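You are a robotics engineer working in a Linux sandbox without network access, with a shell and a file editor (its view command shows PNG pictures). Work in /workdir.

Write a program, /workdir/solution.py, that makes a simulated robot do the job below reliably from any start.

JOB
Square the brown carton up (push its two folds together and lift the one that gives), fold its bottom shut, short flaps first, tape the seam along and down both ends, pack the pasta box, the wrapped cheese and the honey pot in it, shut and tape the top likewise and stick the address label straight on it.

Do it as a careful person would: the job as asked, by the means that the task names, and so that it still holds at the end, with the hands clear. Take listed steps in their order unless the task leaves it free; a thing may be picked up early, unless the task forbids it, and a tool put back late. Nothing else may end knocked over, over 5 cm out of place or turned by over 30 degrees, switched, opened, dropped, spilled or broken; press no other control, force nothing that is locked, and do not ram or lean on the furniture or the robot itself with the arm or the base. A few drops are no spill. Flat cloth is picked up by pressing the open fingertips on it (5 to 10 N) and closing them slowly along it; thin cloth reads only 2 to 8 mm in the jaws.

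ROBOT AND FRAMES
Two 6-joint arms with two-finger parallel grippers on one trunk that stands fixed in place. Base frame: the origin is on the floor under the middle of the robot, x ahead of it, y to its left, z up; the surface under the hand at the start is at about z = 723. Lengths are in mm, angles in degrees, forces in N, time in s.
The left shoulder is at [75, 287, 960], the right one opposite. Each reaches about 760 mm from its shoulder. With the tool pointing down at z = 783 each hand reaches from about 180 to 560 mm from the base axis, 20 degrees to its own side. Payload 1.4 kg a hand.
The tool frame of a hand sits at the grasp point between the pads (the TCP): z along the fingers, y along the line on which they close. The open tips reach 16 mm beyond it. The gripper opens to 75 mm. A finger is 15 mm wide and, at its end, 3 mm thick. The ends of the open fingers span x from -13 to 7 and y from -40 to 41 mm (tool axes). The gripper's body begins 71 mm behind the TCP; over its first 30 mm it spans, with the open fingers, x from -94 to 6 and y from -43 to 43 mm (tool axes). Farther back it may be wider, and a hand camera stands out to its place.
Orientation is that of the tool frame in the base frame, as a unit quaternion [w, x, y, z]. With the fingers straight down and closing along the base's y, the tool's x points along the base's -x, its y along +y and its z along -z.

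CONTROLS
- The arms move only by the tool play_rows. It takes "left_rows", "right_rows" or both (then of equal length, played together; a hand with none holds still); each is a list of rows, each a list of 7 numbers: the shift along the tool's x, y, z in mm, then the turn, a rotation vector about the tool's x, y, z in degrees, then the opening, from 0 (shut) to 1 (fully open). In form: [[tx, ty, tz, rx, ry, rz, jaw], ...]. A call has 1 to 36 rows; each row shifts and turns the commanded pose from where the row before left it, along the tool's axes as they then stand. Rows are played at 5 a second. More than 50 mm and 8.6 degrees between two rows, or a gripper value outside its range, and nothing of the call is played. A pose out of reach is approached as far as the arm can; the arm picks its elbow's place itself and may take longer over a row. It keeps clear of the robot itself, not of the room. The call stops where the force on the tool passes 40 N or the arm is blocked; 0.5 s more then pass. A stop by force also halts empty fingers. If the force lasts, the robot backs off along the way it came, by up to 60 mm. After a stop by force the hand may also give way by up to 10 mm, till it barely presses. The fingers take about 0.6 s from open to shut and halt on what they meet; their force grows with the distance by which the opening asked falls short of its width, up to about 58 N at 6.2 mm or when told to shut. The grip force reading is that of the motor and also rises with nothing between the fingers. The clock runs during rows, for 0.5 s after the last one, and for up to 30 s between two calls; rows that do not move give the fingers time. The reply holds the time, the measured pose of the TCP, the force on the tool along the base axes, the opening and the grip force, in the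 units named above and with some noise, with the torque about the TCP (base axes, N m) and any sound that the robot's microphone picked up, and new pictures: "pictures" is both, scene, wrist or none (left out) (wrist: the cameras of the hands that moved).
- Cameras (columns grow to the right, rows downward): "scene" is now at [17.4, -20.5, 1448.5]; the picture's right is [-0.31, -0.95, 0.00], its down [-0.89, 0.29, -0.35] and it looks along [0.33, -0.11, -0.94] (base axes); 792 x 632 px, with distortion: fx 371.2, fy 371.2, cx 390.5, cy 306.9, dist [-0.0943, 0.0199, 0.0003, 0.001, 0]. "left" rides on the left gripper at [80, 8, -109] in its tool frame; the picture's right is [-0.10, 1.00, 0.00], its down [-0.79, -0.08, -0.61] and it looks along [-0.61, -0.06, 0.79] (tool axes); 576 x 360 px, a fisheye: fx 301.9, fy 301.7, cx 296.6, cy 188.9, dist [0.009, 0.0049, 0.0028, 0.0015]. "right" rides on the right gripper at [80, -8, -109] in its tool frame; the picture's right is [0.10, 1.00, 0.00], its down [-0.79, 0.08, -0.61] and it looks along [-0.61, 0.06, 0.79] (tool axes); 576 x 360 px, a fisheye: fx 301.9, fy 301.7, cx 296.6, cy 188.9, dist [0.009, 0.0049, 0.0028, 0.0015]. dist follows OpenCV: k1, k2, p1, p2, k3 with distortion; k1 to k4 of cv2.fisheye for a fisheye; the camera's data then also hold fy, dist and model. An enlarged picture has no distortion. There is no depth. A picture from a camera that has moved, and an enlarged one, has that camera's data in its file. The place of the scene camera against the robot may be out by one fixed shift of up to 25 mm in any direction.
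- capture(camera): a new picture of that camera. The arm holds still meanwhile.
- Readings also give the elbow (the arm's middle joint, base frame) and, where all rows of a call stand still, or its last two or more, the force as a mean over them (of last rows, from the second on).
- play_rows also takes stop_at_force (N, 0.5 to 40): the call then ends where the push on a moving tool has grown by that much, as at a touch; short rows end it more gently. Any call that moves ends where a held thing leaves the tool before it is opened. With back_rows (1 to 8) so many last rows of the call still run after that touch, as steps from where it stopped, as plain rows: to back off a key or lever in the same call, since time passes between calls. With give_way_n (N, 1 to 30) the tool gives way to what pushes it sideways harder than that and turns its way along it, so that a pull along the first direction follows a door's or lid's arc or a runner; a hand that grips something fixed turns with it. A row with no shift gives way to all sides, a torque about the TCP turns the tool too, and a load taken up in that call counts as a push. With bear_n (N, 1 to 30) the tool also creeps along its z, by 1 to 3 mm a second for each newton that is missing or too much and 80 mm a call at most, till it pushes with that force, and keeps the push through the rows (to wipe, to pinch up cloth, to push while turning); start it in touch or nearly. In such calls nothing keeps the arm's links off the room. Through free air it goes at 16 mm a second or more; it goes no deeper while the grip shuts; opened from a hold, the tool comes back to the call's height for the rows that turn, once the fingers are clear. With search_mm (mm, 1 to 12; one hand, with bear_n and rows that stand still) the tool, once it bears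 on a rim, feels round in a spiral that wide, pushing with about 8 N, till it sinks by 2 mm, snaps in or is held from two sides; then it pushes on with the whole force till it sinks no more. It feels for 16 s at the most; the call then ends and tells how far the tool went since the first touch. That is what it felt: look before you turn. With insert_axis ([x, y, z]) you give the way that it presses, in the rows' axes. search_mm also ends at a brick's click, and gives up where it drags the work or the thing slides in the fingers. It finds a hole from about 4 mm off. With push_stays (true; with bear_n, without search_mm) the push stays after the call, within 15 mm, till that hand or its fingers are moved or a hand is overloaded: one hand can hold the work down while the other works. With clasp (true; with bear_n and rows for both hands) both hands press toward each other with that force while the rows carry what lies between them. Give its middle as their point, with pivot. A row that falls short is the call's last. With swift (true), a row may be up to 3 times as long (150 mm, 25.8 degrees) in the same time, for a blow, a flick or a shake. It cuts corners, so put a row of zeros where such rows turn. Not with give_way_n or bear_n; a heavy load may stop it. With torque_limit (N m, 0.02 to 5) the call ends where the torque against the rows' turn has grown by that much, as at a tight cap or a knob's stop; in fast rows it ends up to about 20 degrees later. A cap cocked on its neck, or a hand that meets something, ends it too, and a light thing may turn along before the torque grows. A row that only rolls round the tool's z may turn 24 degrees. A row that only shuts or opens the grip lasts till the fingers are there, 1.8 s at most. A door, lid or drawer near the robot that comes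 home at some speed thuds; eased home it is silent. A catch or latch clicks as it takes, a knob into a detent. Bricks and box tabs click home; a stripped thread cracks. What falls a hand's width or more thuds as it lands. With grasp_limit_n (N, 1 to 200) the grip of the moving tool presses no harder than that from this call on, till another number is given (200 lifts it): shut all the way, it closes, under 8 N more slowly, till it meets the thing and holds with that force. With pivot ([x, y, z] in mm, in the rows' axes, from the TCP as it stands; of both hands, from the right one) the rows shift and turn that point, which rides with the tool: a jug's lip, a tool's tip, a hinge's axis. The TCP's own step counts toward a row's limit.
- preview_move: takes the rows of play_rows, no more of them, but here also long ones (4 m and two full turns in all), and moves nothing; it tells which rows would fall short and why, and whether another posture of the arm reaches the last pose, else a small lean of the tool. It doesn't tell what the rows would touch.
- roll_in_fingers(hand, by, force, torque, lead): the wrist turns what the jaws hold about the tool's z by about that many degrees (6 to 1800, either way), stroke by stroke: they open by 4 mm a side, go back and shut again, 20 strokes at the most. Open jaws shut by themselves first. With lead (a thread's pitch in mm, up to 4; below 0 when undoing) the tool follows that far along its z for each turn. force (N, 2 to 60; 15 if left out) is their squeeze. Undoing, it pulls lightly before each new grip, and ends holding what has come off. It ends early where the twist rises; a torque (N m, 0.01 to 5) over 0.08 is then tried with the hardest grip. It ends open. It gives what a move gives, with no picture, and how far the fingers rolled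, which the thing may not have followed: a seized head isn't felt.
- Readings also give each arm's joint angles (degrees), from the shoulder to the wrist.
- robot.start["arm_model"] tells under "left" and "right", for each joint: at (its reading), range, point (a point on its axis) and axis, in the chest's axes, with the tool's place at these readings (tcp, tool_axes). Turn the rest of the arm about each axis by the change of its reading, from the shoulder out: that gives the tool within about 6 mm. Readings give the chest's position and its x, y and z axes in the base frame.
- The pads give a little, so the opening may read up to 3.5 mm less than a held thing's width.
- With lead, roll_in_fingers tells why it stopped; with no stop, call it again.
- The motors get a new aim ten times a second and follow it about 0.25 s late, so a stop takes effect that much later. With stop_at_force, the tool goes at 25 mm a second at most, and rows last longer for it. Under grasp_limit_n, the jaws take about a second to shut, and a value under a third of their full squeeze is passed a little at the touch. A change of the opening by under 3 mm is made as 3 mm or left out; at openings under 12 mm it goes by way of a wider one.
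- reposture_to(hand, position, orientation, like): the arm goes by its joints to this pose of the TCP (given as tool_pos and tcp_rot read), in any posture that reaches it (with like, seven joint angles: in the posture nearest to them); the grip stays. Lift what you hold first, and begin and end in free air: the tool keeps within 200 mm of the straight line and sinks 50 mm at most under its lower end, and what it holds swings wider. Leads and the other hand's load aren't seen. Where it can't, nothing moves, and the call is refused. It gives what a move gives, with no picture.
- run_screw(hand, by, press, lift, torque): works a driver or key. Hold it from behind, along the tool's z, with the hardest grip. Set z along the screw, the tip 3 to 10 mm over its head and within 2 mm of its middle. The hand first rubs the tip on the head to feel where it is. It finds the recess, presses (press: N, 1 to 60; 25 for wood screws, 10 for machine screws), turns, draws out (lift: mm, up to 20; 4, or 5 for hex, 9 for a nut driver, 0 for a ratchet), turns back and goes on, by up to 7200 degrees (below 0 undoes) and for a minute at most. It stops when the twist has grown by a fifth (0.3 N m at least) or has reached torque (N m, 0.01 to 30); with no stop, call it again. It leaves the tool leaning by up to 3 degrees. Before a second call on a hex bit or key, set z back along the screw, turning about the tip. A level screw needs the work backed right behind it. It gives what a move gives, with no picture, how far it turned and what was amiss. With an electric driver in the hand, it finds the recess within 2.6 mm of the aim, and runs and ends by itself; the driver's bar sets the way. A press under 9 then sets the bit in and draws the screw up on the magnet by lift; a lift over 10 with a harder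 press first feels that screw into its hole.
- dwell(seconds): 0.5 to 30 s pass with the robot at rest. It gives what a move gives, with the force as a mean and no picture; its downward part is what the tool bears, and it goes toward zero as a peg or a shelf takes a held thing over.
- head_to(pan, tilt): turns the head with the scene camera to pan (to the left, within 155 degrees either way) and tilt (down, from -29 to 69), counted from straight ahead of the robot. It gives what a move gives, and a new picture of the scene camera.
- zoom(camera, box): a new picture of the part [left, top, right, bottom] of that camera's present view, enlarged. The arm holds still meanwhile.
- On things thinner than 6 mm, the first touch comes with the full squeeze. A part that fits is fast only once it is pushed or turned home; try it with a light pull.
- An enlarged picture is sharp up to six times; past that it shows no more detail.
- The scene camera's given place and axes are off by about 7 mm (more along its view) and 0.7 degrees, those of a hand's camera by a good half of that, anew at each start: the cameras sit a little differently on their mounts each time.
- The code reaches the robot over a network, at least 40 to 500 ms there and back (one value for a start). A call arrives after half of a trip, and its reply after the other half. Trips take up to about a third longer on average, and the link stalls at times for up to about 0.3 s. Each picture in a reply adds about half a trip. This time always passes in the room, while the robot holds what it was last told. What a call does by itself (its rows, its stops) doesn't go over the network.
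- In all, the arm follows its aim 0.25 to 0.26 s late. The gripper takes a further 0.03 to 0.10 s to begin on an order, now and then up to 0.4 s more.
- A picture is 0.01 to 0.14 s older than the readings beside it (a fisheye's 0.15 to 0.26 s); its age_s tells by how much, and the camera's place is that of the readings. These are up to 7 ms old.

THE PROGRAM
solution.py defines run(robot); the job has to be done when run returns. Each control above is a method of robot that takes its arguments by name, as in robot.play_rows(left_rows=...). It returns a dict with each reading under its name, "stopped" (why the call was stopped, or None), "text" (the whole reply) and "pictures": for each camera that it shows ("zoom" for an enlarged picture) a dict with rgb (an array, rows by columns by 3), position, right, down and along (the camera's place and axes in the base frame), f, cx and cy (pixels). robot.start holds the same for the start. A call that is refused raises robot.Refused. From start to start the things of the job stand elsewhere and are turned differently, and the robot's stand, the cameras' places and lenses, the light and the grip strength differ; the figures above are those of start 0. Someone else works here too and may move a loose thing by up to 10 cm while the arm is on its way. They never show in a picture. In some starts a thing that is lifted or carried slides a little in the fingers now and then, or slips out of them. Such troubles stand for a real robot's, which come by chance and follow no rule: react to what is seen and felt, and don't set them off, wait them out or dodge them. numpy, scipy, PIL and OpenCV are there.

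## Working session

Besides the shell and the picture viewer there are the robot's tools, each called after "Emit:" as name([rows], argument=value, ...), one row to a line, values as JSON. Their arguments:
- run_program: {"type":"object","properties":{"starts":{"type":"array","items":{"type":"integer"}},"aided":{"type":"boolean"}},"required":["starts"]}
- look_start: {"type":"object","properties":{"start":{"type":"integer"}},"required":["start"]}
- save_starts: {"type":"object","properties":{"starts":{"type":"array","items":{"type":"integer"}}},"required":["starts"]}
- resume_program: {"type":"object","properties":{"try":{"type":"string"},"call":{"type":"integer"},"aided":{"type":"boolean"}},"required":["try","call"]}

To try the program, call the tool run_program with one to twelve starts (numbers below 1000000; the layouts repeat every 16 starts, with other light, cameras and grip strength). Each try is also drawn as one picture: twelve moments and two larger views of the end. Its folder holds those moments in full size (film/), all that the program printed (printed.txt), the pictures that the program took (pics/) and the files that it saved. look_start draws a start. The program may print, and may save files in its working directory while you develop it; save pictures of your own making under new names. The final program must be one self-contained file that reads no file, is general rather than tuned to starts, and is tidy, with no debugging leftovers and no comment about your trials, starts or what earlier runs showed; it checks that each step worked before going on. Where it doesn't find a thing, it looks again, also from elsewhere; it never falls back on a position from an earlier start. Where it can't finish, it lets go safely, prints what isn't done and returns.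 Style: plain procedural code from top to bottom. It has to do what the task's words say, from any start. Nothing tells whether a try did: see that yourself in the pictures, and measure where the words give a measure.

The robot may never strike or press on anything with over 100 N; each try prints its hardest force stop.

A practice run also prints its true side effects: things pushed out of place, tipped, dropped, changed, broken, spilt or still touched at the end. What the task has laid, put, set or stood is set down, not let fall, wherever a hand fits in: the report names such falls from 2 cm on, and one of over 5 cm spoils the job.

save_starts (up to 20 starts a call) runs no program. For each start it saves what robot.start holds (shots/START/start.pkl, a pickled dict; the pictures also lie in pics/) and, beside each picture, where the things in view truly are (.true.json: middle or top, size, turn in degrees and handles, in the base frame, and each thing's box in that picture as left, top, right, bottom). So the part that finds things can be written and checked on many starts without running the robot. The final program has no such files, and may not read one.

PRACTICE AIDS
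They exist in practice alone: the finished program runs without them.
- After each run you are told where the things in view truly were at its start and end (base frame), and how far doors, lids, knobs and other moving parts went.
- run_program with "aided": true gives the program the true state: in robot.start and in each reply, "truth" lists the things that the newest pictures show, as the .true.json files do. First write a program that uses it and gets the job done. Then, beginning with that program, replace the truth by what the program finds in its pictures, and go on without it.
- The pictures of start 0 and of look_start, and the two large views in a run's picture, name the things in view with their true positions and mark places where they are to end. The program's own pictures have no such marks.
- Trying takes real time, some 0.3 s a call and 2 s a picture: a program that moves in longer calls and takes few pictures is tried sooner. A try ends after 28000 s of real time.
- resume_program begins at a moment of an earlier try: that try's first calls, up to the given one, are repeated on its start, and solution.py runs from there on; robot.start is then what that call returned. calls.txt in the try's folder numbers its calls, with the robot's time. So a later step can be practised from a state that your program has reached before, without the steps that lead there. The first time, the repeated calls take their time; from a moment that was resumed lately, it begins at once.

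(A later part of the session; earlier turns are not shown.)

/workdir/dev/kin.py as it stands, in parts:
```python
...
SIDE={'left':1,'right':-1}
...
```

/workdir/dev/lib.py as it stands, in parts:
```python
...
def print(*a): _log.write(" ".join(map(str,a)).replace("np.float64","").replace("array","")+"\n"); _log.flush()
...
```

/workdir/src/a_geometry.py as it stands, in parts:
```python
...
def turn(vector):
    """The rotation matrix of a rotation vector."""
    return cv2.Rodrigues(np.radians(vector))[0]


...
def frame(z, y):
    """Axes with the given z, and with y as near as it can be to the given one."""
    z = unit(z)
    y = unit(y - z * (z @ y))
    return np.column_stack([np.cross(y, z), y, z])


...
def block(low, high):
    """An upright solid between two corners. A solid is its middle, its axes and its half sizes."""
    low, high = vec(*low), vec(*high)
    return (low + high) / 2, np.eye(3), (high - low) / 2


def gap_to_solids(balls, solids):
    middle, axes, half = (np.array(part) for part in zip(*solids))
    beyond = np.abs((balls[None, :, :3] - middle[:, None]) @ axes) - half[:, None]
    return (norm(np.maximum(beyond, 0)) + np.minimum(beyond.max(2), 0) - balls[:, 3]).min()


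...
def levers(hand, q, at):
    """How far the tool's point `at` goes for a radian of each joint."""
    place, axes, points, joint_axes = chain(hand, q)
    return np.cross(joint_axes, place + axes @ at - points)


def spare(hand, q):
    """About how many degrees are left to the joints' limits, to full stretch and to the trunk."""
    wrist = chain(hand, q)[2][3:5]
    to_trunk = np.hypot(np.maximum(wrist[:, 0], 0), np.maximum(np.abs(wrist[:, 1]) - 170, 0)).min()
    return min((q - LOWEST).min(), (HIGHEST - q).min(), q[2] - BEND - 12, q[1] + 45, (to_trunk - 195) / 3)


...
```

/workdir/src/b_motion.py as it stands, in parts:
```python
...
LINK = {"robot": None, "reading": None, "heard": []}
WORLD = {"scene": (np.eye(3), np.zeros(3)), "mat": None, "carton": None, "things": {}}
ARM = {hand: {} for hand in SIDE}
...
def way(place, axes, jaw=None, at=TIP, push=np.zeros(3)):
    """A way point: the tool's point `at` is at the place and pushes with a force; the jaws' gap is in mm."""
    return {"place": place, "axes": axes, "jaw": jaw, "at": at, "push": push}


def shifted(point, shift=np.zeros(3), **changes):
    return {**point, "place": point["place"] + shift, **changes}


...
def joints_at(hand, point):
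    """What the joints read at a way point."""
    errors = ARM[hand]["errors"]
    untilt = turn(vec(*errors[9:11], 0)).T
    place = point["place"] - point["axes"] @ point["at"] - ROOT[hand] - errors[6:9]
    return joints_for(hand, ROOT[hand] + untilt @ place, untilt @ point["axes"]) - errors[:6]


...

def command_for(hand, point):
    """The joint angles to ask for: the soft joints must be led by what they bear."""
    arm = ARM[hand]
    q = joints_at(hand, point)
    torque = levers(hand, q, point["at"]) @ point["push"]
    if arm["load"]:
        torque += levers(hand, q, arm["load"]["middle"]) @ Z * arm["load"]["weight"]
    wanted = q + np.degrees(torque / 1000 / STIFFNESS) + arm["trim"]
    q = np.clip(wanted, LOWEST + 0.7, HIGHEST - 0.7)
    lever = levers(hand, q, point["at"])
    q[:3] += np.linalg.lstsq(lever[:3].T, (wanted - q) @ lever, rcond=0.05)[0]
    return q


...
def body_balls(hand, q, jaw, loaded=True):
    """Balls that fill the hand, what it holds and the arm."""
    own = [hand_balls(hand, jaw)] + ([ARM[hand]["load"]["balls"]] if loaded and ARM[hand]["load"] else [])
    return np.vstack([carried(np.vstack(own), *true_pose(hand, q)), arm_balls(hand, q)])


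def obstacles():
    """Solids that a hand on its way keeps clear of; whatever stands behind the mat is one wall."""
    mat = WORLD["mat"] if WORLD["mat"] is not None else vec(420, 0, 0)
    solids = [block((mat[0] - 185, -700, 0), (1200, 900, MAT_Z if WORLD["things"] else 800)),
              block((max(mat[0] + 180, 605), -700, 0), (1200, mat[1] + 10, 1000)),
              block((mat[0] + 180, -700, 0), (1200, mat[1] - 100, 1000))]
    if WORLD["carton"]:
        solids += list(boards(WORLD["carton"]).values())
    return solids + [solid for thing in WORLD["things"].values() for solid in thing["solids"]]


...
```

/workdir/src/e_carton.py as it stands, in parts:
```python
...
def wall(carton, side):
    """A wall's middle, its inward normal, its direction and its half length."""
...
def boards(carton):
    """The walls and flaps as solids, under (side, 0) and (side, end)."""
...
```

```bash
cd /workdir/src && python3 - <<'E'
s=open('b_motion.py').read()
s=s.replace('''def command_for(hand, point):
    """The joint angles to ask for: the soft joints must be led by what they bear."""
    arm = ARM[hand]
    q = joints_at(hand, point)
    torque = levers(hand, q, point["at"]) @ point["push"]
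    if arm["load"]:
        torque += levers(hand, q, arm["load"]["middle"]) @ Z * arm["load"]["weight"]
    wanted = q + np.degrees(torque / 1000 / STIFFNESS) + arm["trim"]
''','''def led_joints(hand, point):
    """The joint angles that bring the soft arm to a way point: they lead by what each joint bears."""
    q, load = joints_at(hand, point), ARM[hand]["load"]
    torque = levers(hand, q, point["at"]) @ point["push"]
    if load:
        torque += levers(hand, q, load["middle"]) @ Z * load["weight"]
    return q + np.degrees(torque / 1000 / STIFFNESS)


def command_for(hand, point):
    """The joint angles to ask for; where the wrist is at a limit, the point keeps its place and the tool leans."""
    wanted = led_joints(hand, point) + ARM[hand]["trim"]
''')
s=s.replace('''def obstacles():
    """Solids that a hand on its way keeps clear of; whatever stands behind the mat is one wall."""
    mat = WORLD["mat"] if WORLD["mat"] is not None else vec(420, 0, 0)
    solids = [block((mat[0] - 185, -700, 0), (1200, 900, MAT_Z if WORLD["things"] else 800)),
              block((max(mat[0] + 180, 605), -700, 0), (1200, mat[1] + 10, 1000)),
              block((mat[0] + 180, -700, 0), (1200, mat[1] - 100, 1000))]
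    if WORLD["carton"]:
        solids += list(boards(WORLD["carton"]).values())
    return solids + [solid for thing in WORLD["things"].values() for solid in thing["solids"]]
''','''def surroundings(but=None):
    """The things beside the mat as solids; whatever stands behind the mat counts as one wall."""
    x, y, _ = WORLD["mat"]
    solids = [block((max(x + 180, 605), -700, 0), (1200, y + 10, 1000)), block((x + 180, -700, 0), (1200, y - 100, 1000))]
    return solids + [solid for name, thing in WORLD["things"].items() if name != but for solid in thing["solids"]]


def obstacles():
    """All that a hand on its way keeps clear of. Till the things are found, the table counts as higher."""
    table = block((WORLD["mat"][0] - 185, -700, 0), (1200, 900, MAT_Z if WORLD["things"] else 800))
    return [table] + surroundings() + (list(boards(WORLD["carton"]).values()) if WORLD["carton"] else [])


def ease(hand, points, solids=None):
    """How well the way points suit an arm: its spare degrees, or half its room (mm) if that is less."""
    least = np.inf
    for point in points:
        least = min(least, spare(hand, led_joints(hand, point)))
        if solids and least > -10:
            least = min(least, gap_to_solids(body_balls(hand, joints_at(hand, point), point["jaw"] or 0), solids) / 2)
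    return least


def choose(choices, worth, enough=7):
    """The first of the choices that is worth enough, or else the best."""
    best, most = None, -np.inf
    for choice in choices:
        value = worth(choice)
        if value > most:
            best, most = choice, value
        if most >= enough:
            break
    return best, most
''')
s=s.replace('"mat": None','"mat": vec(420, 0, MAT_Z)')
open('b_motion.py','w').write(s)
E
cat > /workdir/dev/n6.py <<'E'
exec(open('/workdir/dev/new.py').read())
for h in SIDE: ARM[h]['errors']=USUAL_ERRORS
PINCH=vec(3,0,16)
def tumble_ways(hand,c,yaw0,end,yaw1,off,psi,dip,H=82,far=131,near=131,depth=28):
    s=-SIDE[hand]
    def pose(t,yaw,mid,g,up=0,loose=0):
        A=turn(Z*yaw)@turn(Y*t); o=vec(mid[0],mid[1],723+far*sin(t)+(H+2)*cos(t)+up)
        return way(o+A@vec(-near+depth,s*off,H),A@turn(Y*loose)@frame(turn(Z*psi*s)@X,Z*-s),g,PINCH)
    a=turn(Z*yaw0)@X; m=c+a*(far-far*cos(dip)+(H+2)*sin(dip))
    w=pose(0,yaw0,c,50,0,dip)
    W=[shifted(w,-w['axes'][:,2]*(depth+14)/cos(psi)/cos(dip)),w,pose(dip*0.7,yaw0,c+(m-c)*0.7,0,0,dip*0.3)]
    return W+[pose(t,yaw0+(yaw1-yaw0)*(t-dip)/(90-dip),m+(end-m)*min(1,(t-dip)/50),0,30) for t in np.linspace(dip,90,5)]+[pose(90,yaw1,end,0)]
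import itertools
if __name__=='__main__':
 for y in (-60,20):
  for yaw in (-26,-10,0,10,22):
    o=[]
    for x in (360,390,420,450,480,520):
        ch,v=choose(itertools.product(SIDE,(0,-60,60),(60,45,70),(25,15,35)),lambda c:ease(c[0],tumble_ways(c[0],vec(x,y,0),yaw,vec(425,0,0),0,*c[1:])),99)
        o.append('%d:%3.0f %s%3d %d %d'%(x,v,ch[0][0],*ch[1:]))
    print(y,'%3d'%yaw,' | '.join(o))
E
python3 /workdir/dev/n6.py
```

```text
-60 -26 360: -2 l-60 70 15 | 390:  4 l  0 60 35 | 420: 10 l-60 45 35 | 450: 16 l 60 60 35 | 480: 22 l 60 60 35 | 520: 22 l 60 60 25
-60 -10 360:-13 l  0 70 35 | 390: -5 l  0 70 35 | 420:  4 l  0 70 35 | 450: 13 l  0 70 35 | 480: 16 l-60 60 35 | 520: 26 l-60 60 35
-60   0 360:-18 r-60 70 35 | 390:-13 r-60 70 25 | 420: -6 l-60 70 35 | 450:  2 l-60 70 35 | 480:  9 l-60 70 35 | 520: 17 l-60 70 35
-60  10 360: -6 r-60 70 15 | 390: -1 r-60 70 15 | 420: -3 r-60 45 35 | 450:  5 r-60 45 35 | 480: 11 r-60 45 35 | 520: 22 r 60 60 35
-60  22 360: -9 r  0 60 15 | 390: -6 r  0 45 35 | 420: -2 r  0 45 35 | 450: -2 r  0 45 25 | 480: -2 r  0 45 25 | 520: -1 l 60 60 35
20 -26 360: -2 l  0 70 15 | 390: -5 l  0 45 35 | 420: -2 l  0 45 25 | 450:  5 l 60 60 15 | 480:  3 l 60 60 15 | 520:  0 l 60 60 15
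20 -10 360:-10 l-60 70 25 | 390: -9 l 60 70 35 | 420: -0 l 60 70 35 | 450:  9 l 60 70 35 | 480: 15 l  0 60 35 | 520: 19 l  0 60 35
20   0 360:-20 l  0 70 35 | 390:-13 l  0 70 35 | 420: -6 l  0 70 35 | 450:  3 l  0 70 35 | 480: 12 l  0 70 35 | 520: 16 r  0 70 35
20  10 360:-14 r-60 60 35 | 390: -7 r 60 70 35 | 420:  1 r-60 60 35 | 450: 10 r-60 60 35 | 480: 18 r 60 70 35 | 520: 23 r  0 60 35
20  22 360: -2 r-60 70 15 | 390: -2 r  0 60 35 | 420:  6 r-60 45 35 | 450: 11 r 60 60 35 | 480: 21 r 60 60 35 | 520: 22 r 60 60 25
```

```bash
cd /workdir; wc -l src/*.py; cat src/a_geometry.py
```

```text
  175 src/a_geometry.py
  275 src/b_motion.py
  293 src/c_seeing.py
  133 src/d_calibrate.py
  117 src/e_carton.py
  993 total
"""Squares up, shuts, tapes, packs and labels a carton with two arms.

Lengths are in mm, angles in degrees and forces in N. All places are in the frame in which the
scene camera and both arms are brought to agree at the start; it lies close to the base frame.
"""
import cv2
import numpy as np
from scipy.optimize import least_squares
from scipy.spatial.transform import Rotation

X, Y, Z = np.eye(3)
SIDE = {"left": 1, "right": -1}
OTHER = {"left": "right", "right": "left"}
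TABLE_Z, MAT_Z = 720.0, 723.0


class Trouble(Exception):
    """A step did not go as it should."""


# ---------------------------------------------------------------- geometry

def vec(*values):
    return np.array(values, float)


def norm(v):
    return np.linalg.norm(v, axis=-1)


def unit(v):
    return v / norm(v)


def sin(angle):
    return np.sin(np.radians(angle))


def cos(angle):
    return np.cos(np.radians(angle))


def heading(v):
    return np.degrees(np.arctan2(v[1], v[0]))


def wrapped(angle, period=360):
    return (angle + period / 2) % period - period / 2


def turn(vector):
    """The rotation matrix of a rotation vector."""
    return cv2.Rodrigues(np.radians(vector))[0]


def turn_of(matrix):
    """The rotation vector of a rotation matrix."""
    return np.degrees(Rotation.from_matrix(matrix).as_rotvec())


def frame(z, y):
    """Axes with the given z, and with y as near as it can be to the given one."""
    z = unit(z)
    y = unit(y - z * (z @ y))
    return np.column_stack([np.cross(y, z), y, z])


def pointing(hand, pitch=0, roll=0, spin=0, yaw=0):
    """Tool axes: from straight down, pitched ahead, rolled to the middle and spun about the fingers."""
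    s = SIDE[hand]
    return turn(Z * yaw) @ turn(-X * s * roll) @ turn(-Y * pitch) @ frame(-Z, Y) @ turn(-Z * s * spin)


def block(low, high):
    """An upright solid between two corners. A solid is its middle, its axes and its half sizes."""
    low, high = vec(*low), vec(*high)
    return (low + high) / 2, np.eye(3), (high - low) / 2


def gap_to_solids(balls, solids):
    middle, axes, half = (np.array(part) for part in zip(*solids))
    beyond = np.abs((balls[None, :, :3] - middle[:, None]) @ axes) - half[:, None]
    return (norm(np.maximum(beyond, 0)) + np.minimum(beyond.max(2), 0) - balls[:, 3]).min()


def gap_to_balls(a, b):
    return (norm(a[:, None, :3] - b[None, :, :3]) - a[:, None, 3] - b[None, :, 3]).min()


def carried(balls, place, axes):
    """Balls (x, y, z, radius) that are given in a frame of their own, set at its place."""
    return np.column_stack([place + balls[:, :3] @ axes.T, balls[:, 3]])


# ---------------------------------------------------------------- the arms

LOWEST = vec(-148, -88, 2, -88, 2, -118)
HIGHEST = vec(173, 118, 175, 88, 178, 118)
STIFFNESS = vec(300, 200, 210, 12.5, 12.9, 9.7)  # N m per radian
ROOT = {hand: vec(60, 300 * s, 960) for hand, s in SIDE.items()}
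SHOULDER, UPPER_ARM, FOREARM, WRIST, BEND = 20.0, 264.0, 252.2, 74.0, 13.76
WRIST_TO_TCP = vec(44, 0, 166.6)
TCP, TIP = vec(0, 0, 0), vec(-1, 0, 16)
JAW_SPAN = 75.0


def chain(hand, q):
    """For joint angles q: the TCP, the tool's axes, a point on each joint's axis, and these axes."""
    s = SIDE[hand]
    out = vec(cos(q[0]), -s * sin(q[0]), 0)
    across = vec(-out[1], out[0], 0)
    pitch = q[1] + q[2] + q[3]
    upper, fore, last, fifth = (sin(a) * out + cos(a) * Z for a in (q[1], q[1] + q[2] - BEND, pitch, pitch - 90))
    shoulder = ROOT[hand] + SHOULDER * out
    elbow = shoulder + UPPER_ARM * upper
    knuckle = elbow + FOREARM * fore
    wrist = knuckle + WRIST * last
    z = sin(q[4]) * last - s * cos(q[4]) * across
    side = sin(q[4]) * across + s * cos(q[4]) * last
    axes = np.column_stack([-fifth * cos(q[5]) - s * side * sin(q[5]), side * cos(q[5]) - s * fifth * sin(q[5]), z])
    points = np.array([ROOT[hand], shoulder, elbow, knuckle, wrist, wrist])
    return wrist + axes @ WRIST_TO_TCP, axes, points, np.array([-s * Z, across, across, across, s * fifth, -s * z])


def joints_for(hand, place, axes):
    """The joint angles, elbow up, for a pose of the TCP."""
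    s = SIDE[hand]
    wrist = place - axes @ WRIST_TO_TCP - ROOT[hand]
    bearing = heading(wrist)
    out = vec(cos(bearing), sin(bearing), 0)
    z = axes[:, 2]
    pitch = wrapped(heading((z[2], z @ out)) - 135) + 135
    fifth = sin(pitch) * Z - cos(pitch) * out
    ahead, up = norm(wrist[:2]) - SHOULDER - WRIST * sin(pitch), wrist[2] - WRIST * cos(pitch)
    stretch = (ahead ** 2 + up ** 2 - UPPER_ARM ** 2 - FOREARM ** 2) / (2 * UPPER_ARM * FOREARM)
    elbow = np.degrees(np.arccos(np.clip(stretch, -1, 1)))
    shoulder = heading((up, ahead)) - heading((UPPER_ARM + FOREARM * cos(elbow), FOREARM * sin(elbow)))
    swing = np.degrees(np.arcsin(np.clip(z[1] * out[0] - z[0] * out[1], -1, 1)))
    spin = heading((-fifth @ axes[:, 0], fifth @ axes[:, 1]))
    return vec(-s * bearing, shoulder, elbow + BEND, pitch - shoulder - elbow - BEND, 90 + s * swing, -s * spin)


def levers(hand, q, at):
    """How far the tool's point `at` goes for a radian of each joint."""
    place, axes, points, joint_axes = chain(hand, q)
    return np.cross(joint_axes, place + axes @ at - points)


def spare(hand, q):
    """About how many degrees are left to the joints' limits, to full stretch and to the trunk."""
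    wrist = chain(hand, q)[2][3:5]
    to_trunk = np.hypot(np.maximum(wrist[:, 0], 0), np.maximum(np.abs(wrist[:, 1]) - 170, 0)).min()
    return min((q - LOWEST).min(), (HIGHEST - q).min(), q[2] - BEND - 12, q[1] + 45, (to_trunk - 195) / 3)


def hand_balls(hand, jaw):
    """Balls that fill the hand, in its own frame; the first three are its camera."""
    s = SIDE[hand]
    balls = [(85, 8 * s, -122, 22), (45, 4 * s, -128, 8), (10, 2 * s, -130, 8), (-44, 0, -135, 31), (-78, 0, -110, 18)]
    balls += [(x, y, -86, 20) for x in (-76, -44, -12) for y in (-25, 25)]
    finger = ((-1, 1, 10, 6), (-4, 3, -4, 8), (-4, 6, -22, 10), (-22, 6, -28, 10), (-6, 10, -44, 13),
              (-36, 10, -46, 13), (-6, 13, -62, 14), (-42, 13, -64, 14), (-80, 13, -66, 14))
    return np.array(balls + [(x, k * (jaw / 2 + y), z, r) for x, y, z, r in finger for k in (-1, 1)], float)


def arm_balls(hand, q):
    """Balls that fill the arm's links."""
    _, _, points, axes = chain(hand, q)
    _, shoulder, elbow, knuckle, wrist, _ = points
    fifth = SIDE[hand] * axes[4]
    bulge = elbow + 60 * turn(axes[1] * (q[1] + q[2] - 90)) @ Z
    balls = [(*p, 42) for p in np.linspace(shoulder, elbow, 6)[1:]] + [(*p, 36) for p in np.linspace(bulge, knuckle, 7)]
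    return np.array(balls + [(*knuckle, 45), (*(knuckle + wrist) / 2 + 35 * fifth, 38), (*wrist + 50 * fifth, 38), (*wrist, 36)])
```

```bash
cd /workdir; cat src/b_motion.py
```

```text
# ---------------------------------------------------------------- moving

LINK = {"robot": None, "reading": None, "heard": []}
WORLD = {"scene": (np.eye(3), np.zeros(3)), "mat": vec(420, 0, MAT_Z), "carton": None, "things": {}}
ARM = {hand: {} for hand in SIDE}


def call(name, **arguments):
    """Uses one of the robot's controls, and keeps its readings and what it heard."""
    try:
        reply = getattr(LINK["robot"], name)(**arguments)
    except LINK["robot"].Refused as refusal:
        raise Trouble(f"{name} was refused: {refusal}")
    if "left_tool_pos" in reply:
        LINK["reading"] = reply
    for line in reply["text"].splitlines():
        if line.startswith("heard:"):
            LINK["heard"] += [sound.strip() for sound in line[6:].split(",")]
    return reply


def read_pose(hand):
    w, x, y, z = LINK["reading"][hand + "_tcp_rot"]
    return vec(*LINK["reading"][hand + "_tool_pos"]), Rotation.from_quat([x, y, z, w]).as_matrix()


def read_joints(hand):
    return joints_for(hand, *read_pose(hand))


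def read_gap(hand):
    return LINK["reading"][hand + "_finger_gap"]


def true_pose(hand, q, errors=None):
    """Where the tool is when the joints read q. Errors: six of the joints, then shift and tilt of the root."""
    errors = ARM[hand]["errors"] if errors is None else errors
    place, axes = chain(hand, q + errors[:6])[:2]
    tilt = turn(vec(*errors[9:11], 0))
    return ROOT[hand] + errors[6:9] + tilt @ (place - ROOT[hand]), tilt @ axes


def pose_of(hand):
    return true_pose(hand, read_joints(hand))


def where(hand, at=TIP):
    place, axes = pose_of(hand)
    return place + axes @ at


def way(place, axes, jaw=None, at=TIP, push=np.zeros(3)):
    """A way point: the tool's point `at` is at the place and pushes with a force; the jaws' gap is in mm."""
    return {"place": place, "axes": axes, "jaw": jaw, "at": at, "push": push}


def shifted(point, shift=np.zeros(3), **changes):
    return {**point, "place": point["place"] + shift, **changes}


def aim(hand, shift=np.zeros(3), **changes):
    """The way point that the hand was last sent to, with changes."""
    return shifted(ARM[hand]["aim"], shift, **changes)


def joints_at(hand, point):
    """What the joints read at a way point."""
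    errors = ARM[hand]["errors"]
    untilt = turn(vec(*errors[9:11], 0)).T
    place = point["place"] - point["axes"] @ point["at"] - ROOT[hand] - errors[6:9]
    return joints_for(hand, ROOT[hand] + untilt @ place, untilt @ point["axes"]) - errors[:6]


def way_at(hand, q, jaw, at=TIP):
    place, axes = true_pose(hand, q)
    return way(place + axes @ at, axes, jaw, at)


def led_joints(hand, point):
    """The joint angles that bring the soft arm to a way point: they lead by what each joint bears."""
    q, load = joints_at(hand, point), ARM[hand]["load"]
    torque = levers(hand, q, point["at"]) @ point["push"]
    if load:
        torque += levers(hand, q, load["middle"]) @ Z * load["weight"]
    return q + np.degrees(torque / 1000 / STIFFNESS)


def command_for(hand, point):
    """The joint angles to ask for; where the wrist is at a limit, the point keeps its place and the tool leans."""
    wanted = led_joints(hand, point) + ARM[hand]["trim"]
    q = np.clip(wanted, LOWEST + 0.7, HIGHEST - 0.7)
    lever = levers(hand, q, point["at"])
    q[:3] += np.linalg.lstsq(lever[:3].T, (wanted - q) @ lever, rcond=0.05)[0]
    return q


def take_over(hand):
    """Goes on from where the hand is, as the robot does at the start and after a stop."""
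    arm = ARM[hand]
    arm["sent"] = read_pose(hand)
    arm["aim"] = way_at(hand, read_joints(hand), arm["aim"]["jaw"], arm["aim"]["at"])


def rows_for(hand, points):
    """Rows, each with the pose that it asks for, one list of them for each way point."""
    place, axes = ARM[hand]["sent"]
    for point in points:
        new_place, new_axes = chain(hand, command_for(hand, point))[:2]
        shift, twist = new_place - place, turn_of(axes.T @ new_axes)
        yield place, axes, shift, twist, float(np.clip(point["jaw"] / JAW_SPAN, 0, 1))
        place, axes = new_place, new_axes
    ARM[hand]["sent"], ARM[hand]["aim"] = (place, axes), point


def play(paths, rest=0, **options):
    """Plays lists of way points, one a row, for one hand or both, and waits for `rest` seconds."""
    steps = {hand: list(rows_for(hand, points + points[-1:] * round(5 * rest))) for hand, points in paths.items()}
    rows = {hand: [] for hand in paths}
    for together in zip(*steps.values()):
        parts = int(max(max(norm(step[2]) / 48, norm(step[3]) / 8.3) for step in together)) + 1
        for hand, (_, axes, shift, twist, jaw) in zip(paths, together):
            for k in range(parts):
                along = (axes @ turn(twist * k / parts)).T @ shift
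                rows[hand].append([*map(float, along / parts), *map(float, twist / parts), jaw])
    for first in range(0, len(rows[hand]), 36):
        reply = call("play_rows", **{hand + "_rows": rows[hand][first:first + 36] for hand in paths}, **options)
        if reply["stopped"] or "out of reach" in reply["text"]:
            for hand in paths:
                take_over(hand)
            raise Trouble(reply["stopped"] or "a pose was out of reach")


def move(paths, mm=20, deg=5, **options):
    """Moves one hand or both straight through their way points, by at most mm and deg a row."""
    last = {hand: ARM[hand]["aim"] for hand in paths}
    fine = {hand: [] for hand in paths}
    for together in zip(*paths.values()):
        legs = {}
        for hand, b in zip(paths, together):
            a = last[hand]
            a = shifted(a, a["axes"] @ (b["at"] - a["at"]), at=b["at"])
            last[hand] = b = {**b, "jaw": a["jaw"] if b["jaw"] is None else b["jaw"]}
            legs[hand] = a, b, turn_of(a["axes"].T @ b["axes"])
        count = max(max((norm(b["place"] - a["place"]) + 2 * norm(b["push"] - a["push"])) / mm, norm(twist) / deg)
                    for a, b, twist in legs.values())
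        for t in np.linspace(0, 1, int(count + 2 - 1e-6) if count > 1 else 2)[1:]:
            for hand, (a, b, twist) in legs.items():
                blend = {key: a[key] + (b[key] - a[key]) * t for key in ("place", "jaw", "push")}
                fine[hand].append({**b, **blend, "axes": a["axes"] @ turn(twist * t)})
    play(fine, **options)


def wait(seconds):
    while seconds > 0:
        call("dwell", seconds=float(np.clip(seconds, 0.5, 30)))
        seconds -= 30


def settle(*hands, within=1.0):
    """Brings free hands to their aim: what the joints fall short by is added to the command."""
    for _ in range(4):
        if all(norm(where(hand, aim(hand)["at"]) - aim(hand)["place"]) < within for hand in hands):
            return
        for hand in hands:
            short = joints_at(hand, aim(hand)) - read_joints(hand)
            ARM[hand]["trim"] = np.clip(ARM[hand]["trim"] + 0.8 * short, -6, 6)
        play({hand: [aim(hand)] for hand in hands}, rest=0.6)


def body_balls(hand, q, jaw, loaded=True):
    """Balls that fill the hand, what it holds and the arm."""
    own = [hand_balls(hand, jaw)] + ([ARM[hand]["load"]["balls"]] if loaded and ARM[hand]["load"] else [])
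    return np.vstack([carried(np.vstack(own), *true_pose(hand, q)), arm_balls(hand, q)])


def surroundings(but=None):
    """The things beside the mat as solids; whatever stands behind the mat counts as one wall."""
    x, y, _ = WORLD["mat"]
    solids = [block((max(x + 180, 605), -700, 0), (1200, y + 10, 1000)), block((x + 180, -700, 0), (1200, y - 100, 1000))]
    return solids + [solid for name, thing in WORLD["things"].items() if name != but for solid in thing["solids"]]


def obstacles():
    """All that a hand on its way keeps clear of. Till the things are found, the table counts as higher."""
    table = block((WORLD["mat"][0] - 185, -700, 0), (1200, 900, MAT_Z if WORLD["things"] else 800))
    return [table] + surroundings() + (list(boards(WORLD["carton"]).values()) if WORLD["carton"] else [])


def ease(hand, points, solids=None):
    """How well the way points suit an arm: its spare degrees, or half its room (mm) if that is less."""
    least = np.inf
    for point in points:
        least = min(least, spare(hand, led_joints(hand, point)))
        if solids and least > -10:
            least = min(least, gap_to_solids(body_balls(hand, joints_at(hand, point), point["jaw"] or 0), solids) / 2)
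    return least


def choose(choices, worth, enough=7):
    """The first of the choices that is worth enough, or else the best."""
    best, most = None, -np.inf
    for choice in choices:
        value = worth(choice)
        if value > most:
            best, most = choice, value
        if most >= enough:
            break
    return best, most


def room_for(hand, jaw):
    """A function that tells how much room (mm) the arm has at given joint angles."""
    solids, other = obstacles(), OTHER[hand]
    other_arm = body_balls(other, read_joints(other), read_gap(other))

    def room(q):
        balls = body_balls(hand, q, jaw)
        return min(gap_to_solids(balls, solids), gap_to_balls(balls, other_arm), 20 + 4 * spare(hand, q))
    return room


def route(hand, corners, pace):
    """Joint angles, one set a row, that ease from corner to corner."""
    path = []
    for a, b in zip(corners, corners[1:]):
        poses = [chain(hand, q)[:2] for q in np.linspace(a, b, 5)]
        length = sum(max(norm(p1 - p0) / 36, norm(turn_of(r0.T @ r1)) / 6.5) for (p0, r0), (p1, r1) in zip(poses, poses[1:]))
        t = np.linspace(0, 1, int(1.25 * length / pace) + 3)[1:]
        path += list(a + np.outer(t - 0.3 * np.sin(2 * np.pi * t) / (2 * np.pi), b - a))
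    return path


def travel(hand, point, rest=0.6):
    """Takes a hand through free air to a way point, round whatever stands between."""
    jaw = aim(hand)["jaw"] if point["jaw"] is None else point["jaw"]
    start, end = (np.clip(joints_at(hand, p), LOWEST, HIGHEST) for p in (aim(hand), point))
    room = room_for(hand, max(jaw, read_gap(hand)))
    ends = [(chain(hand, q)[0], room(q)) for q in (start, end)]
    load = ARM[hand]["load"]

    def lack(q):
        place, axes = chain(hand, q)[:2]
        wanted = min(22, *(there - 3 + 0.15 * norm(place - end_place) for end_place, there in ends))
        lean = np.degrees(np.arccos(np.clip(axes[2] @ load["up"], -1, 1))) - 40 if load and "up" in load else 0
        return max(wanted - room(q), lean)

    dice = np.random.default_rng(0)
    best, least = None, np.inf
    for attempt in range(600):
        stops = np.linspace(start, end, 2 + (attempt > 0) + (attempt > 150))
        stops[1:-1] += dice.normal(size=stops[1:-1].shape) * min(6 + attempt / 5, 30)
        path = route(hand, stops, 0.65 if load else 1)
        worst = 0
        for k in dice.permutation(len(path)):
            worst = max(worst, lack(path[k]))
            if worst >= least:
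                break
        if worst < least:
            best, least = path, worst
        if least <= 0:
            break
    if least > 15:
        raise Trouble(f"the {hand} arm finds no way")
    ARM[hand]["trim"] = np.zeros(6)
    play({hand: [way_at(hand, q, jaw) for q in best[:-1]] + [{**point, "jaw": jaw}]}, rest=rest)


def park(*hands):
    """Takes the hands out to the sides, clear of the scene camera's view."""
    for hand in hands or SIDE:
        point = way(vec(330, 520 * SIDE[hand], 1000), pointing(hand, 10, yaw=35 * SIDE[hand]))
        if norm(aim(hand)["place"] - point["place"]) > 1:
            travel(hand, point, rest=0)
```

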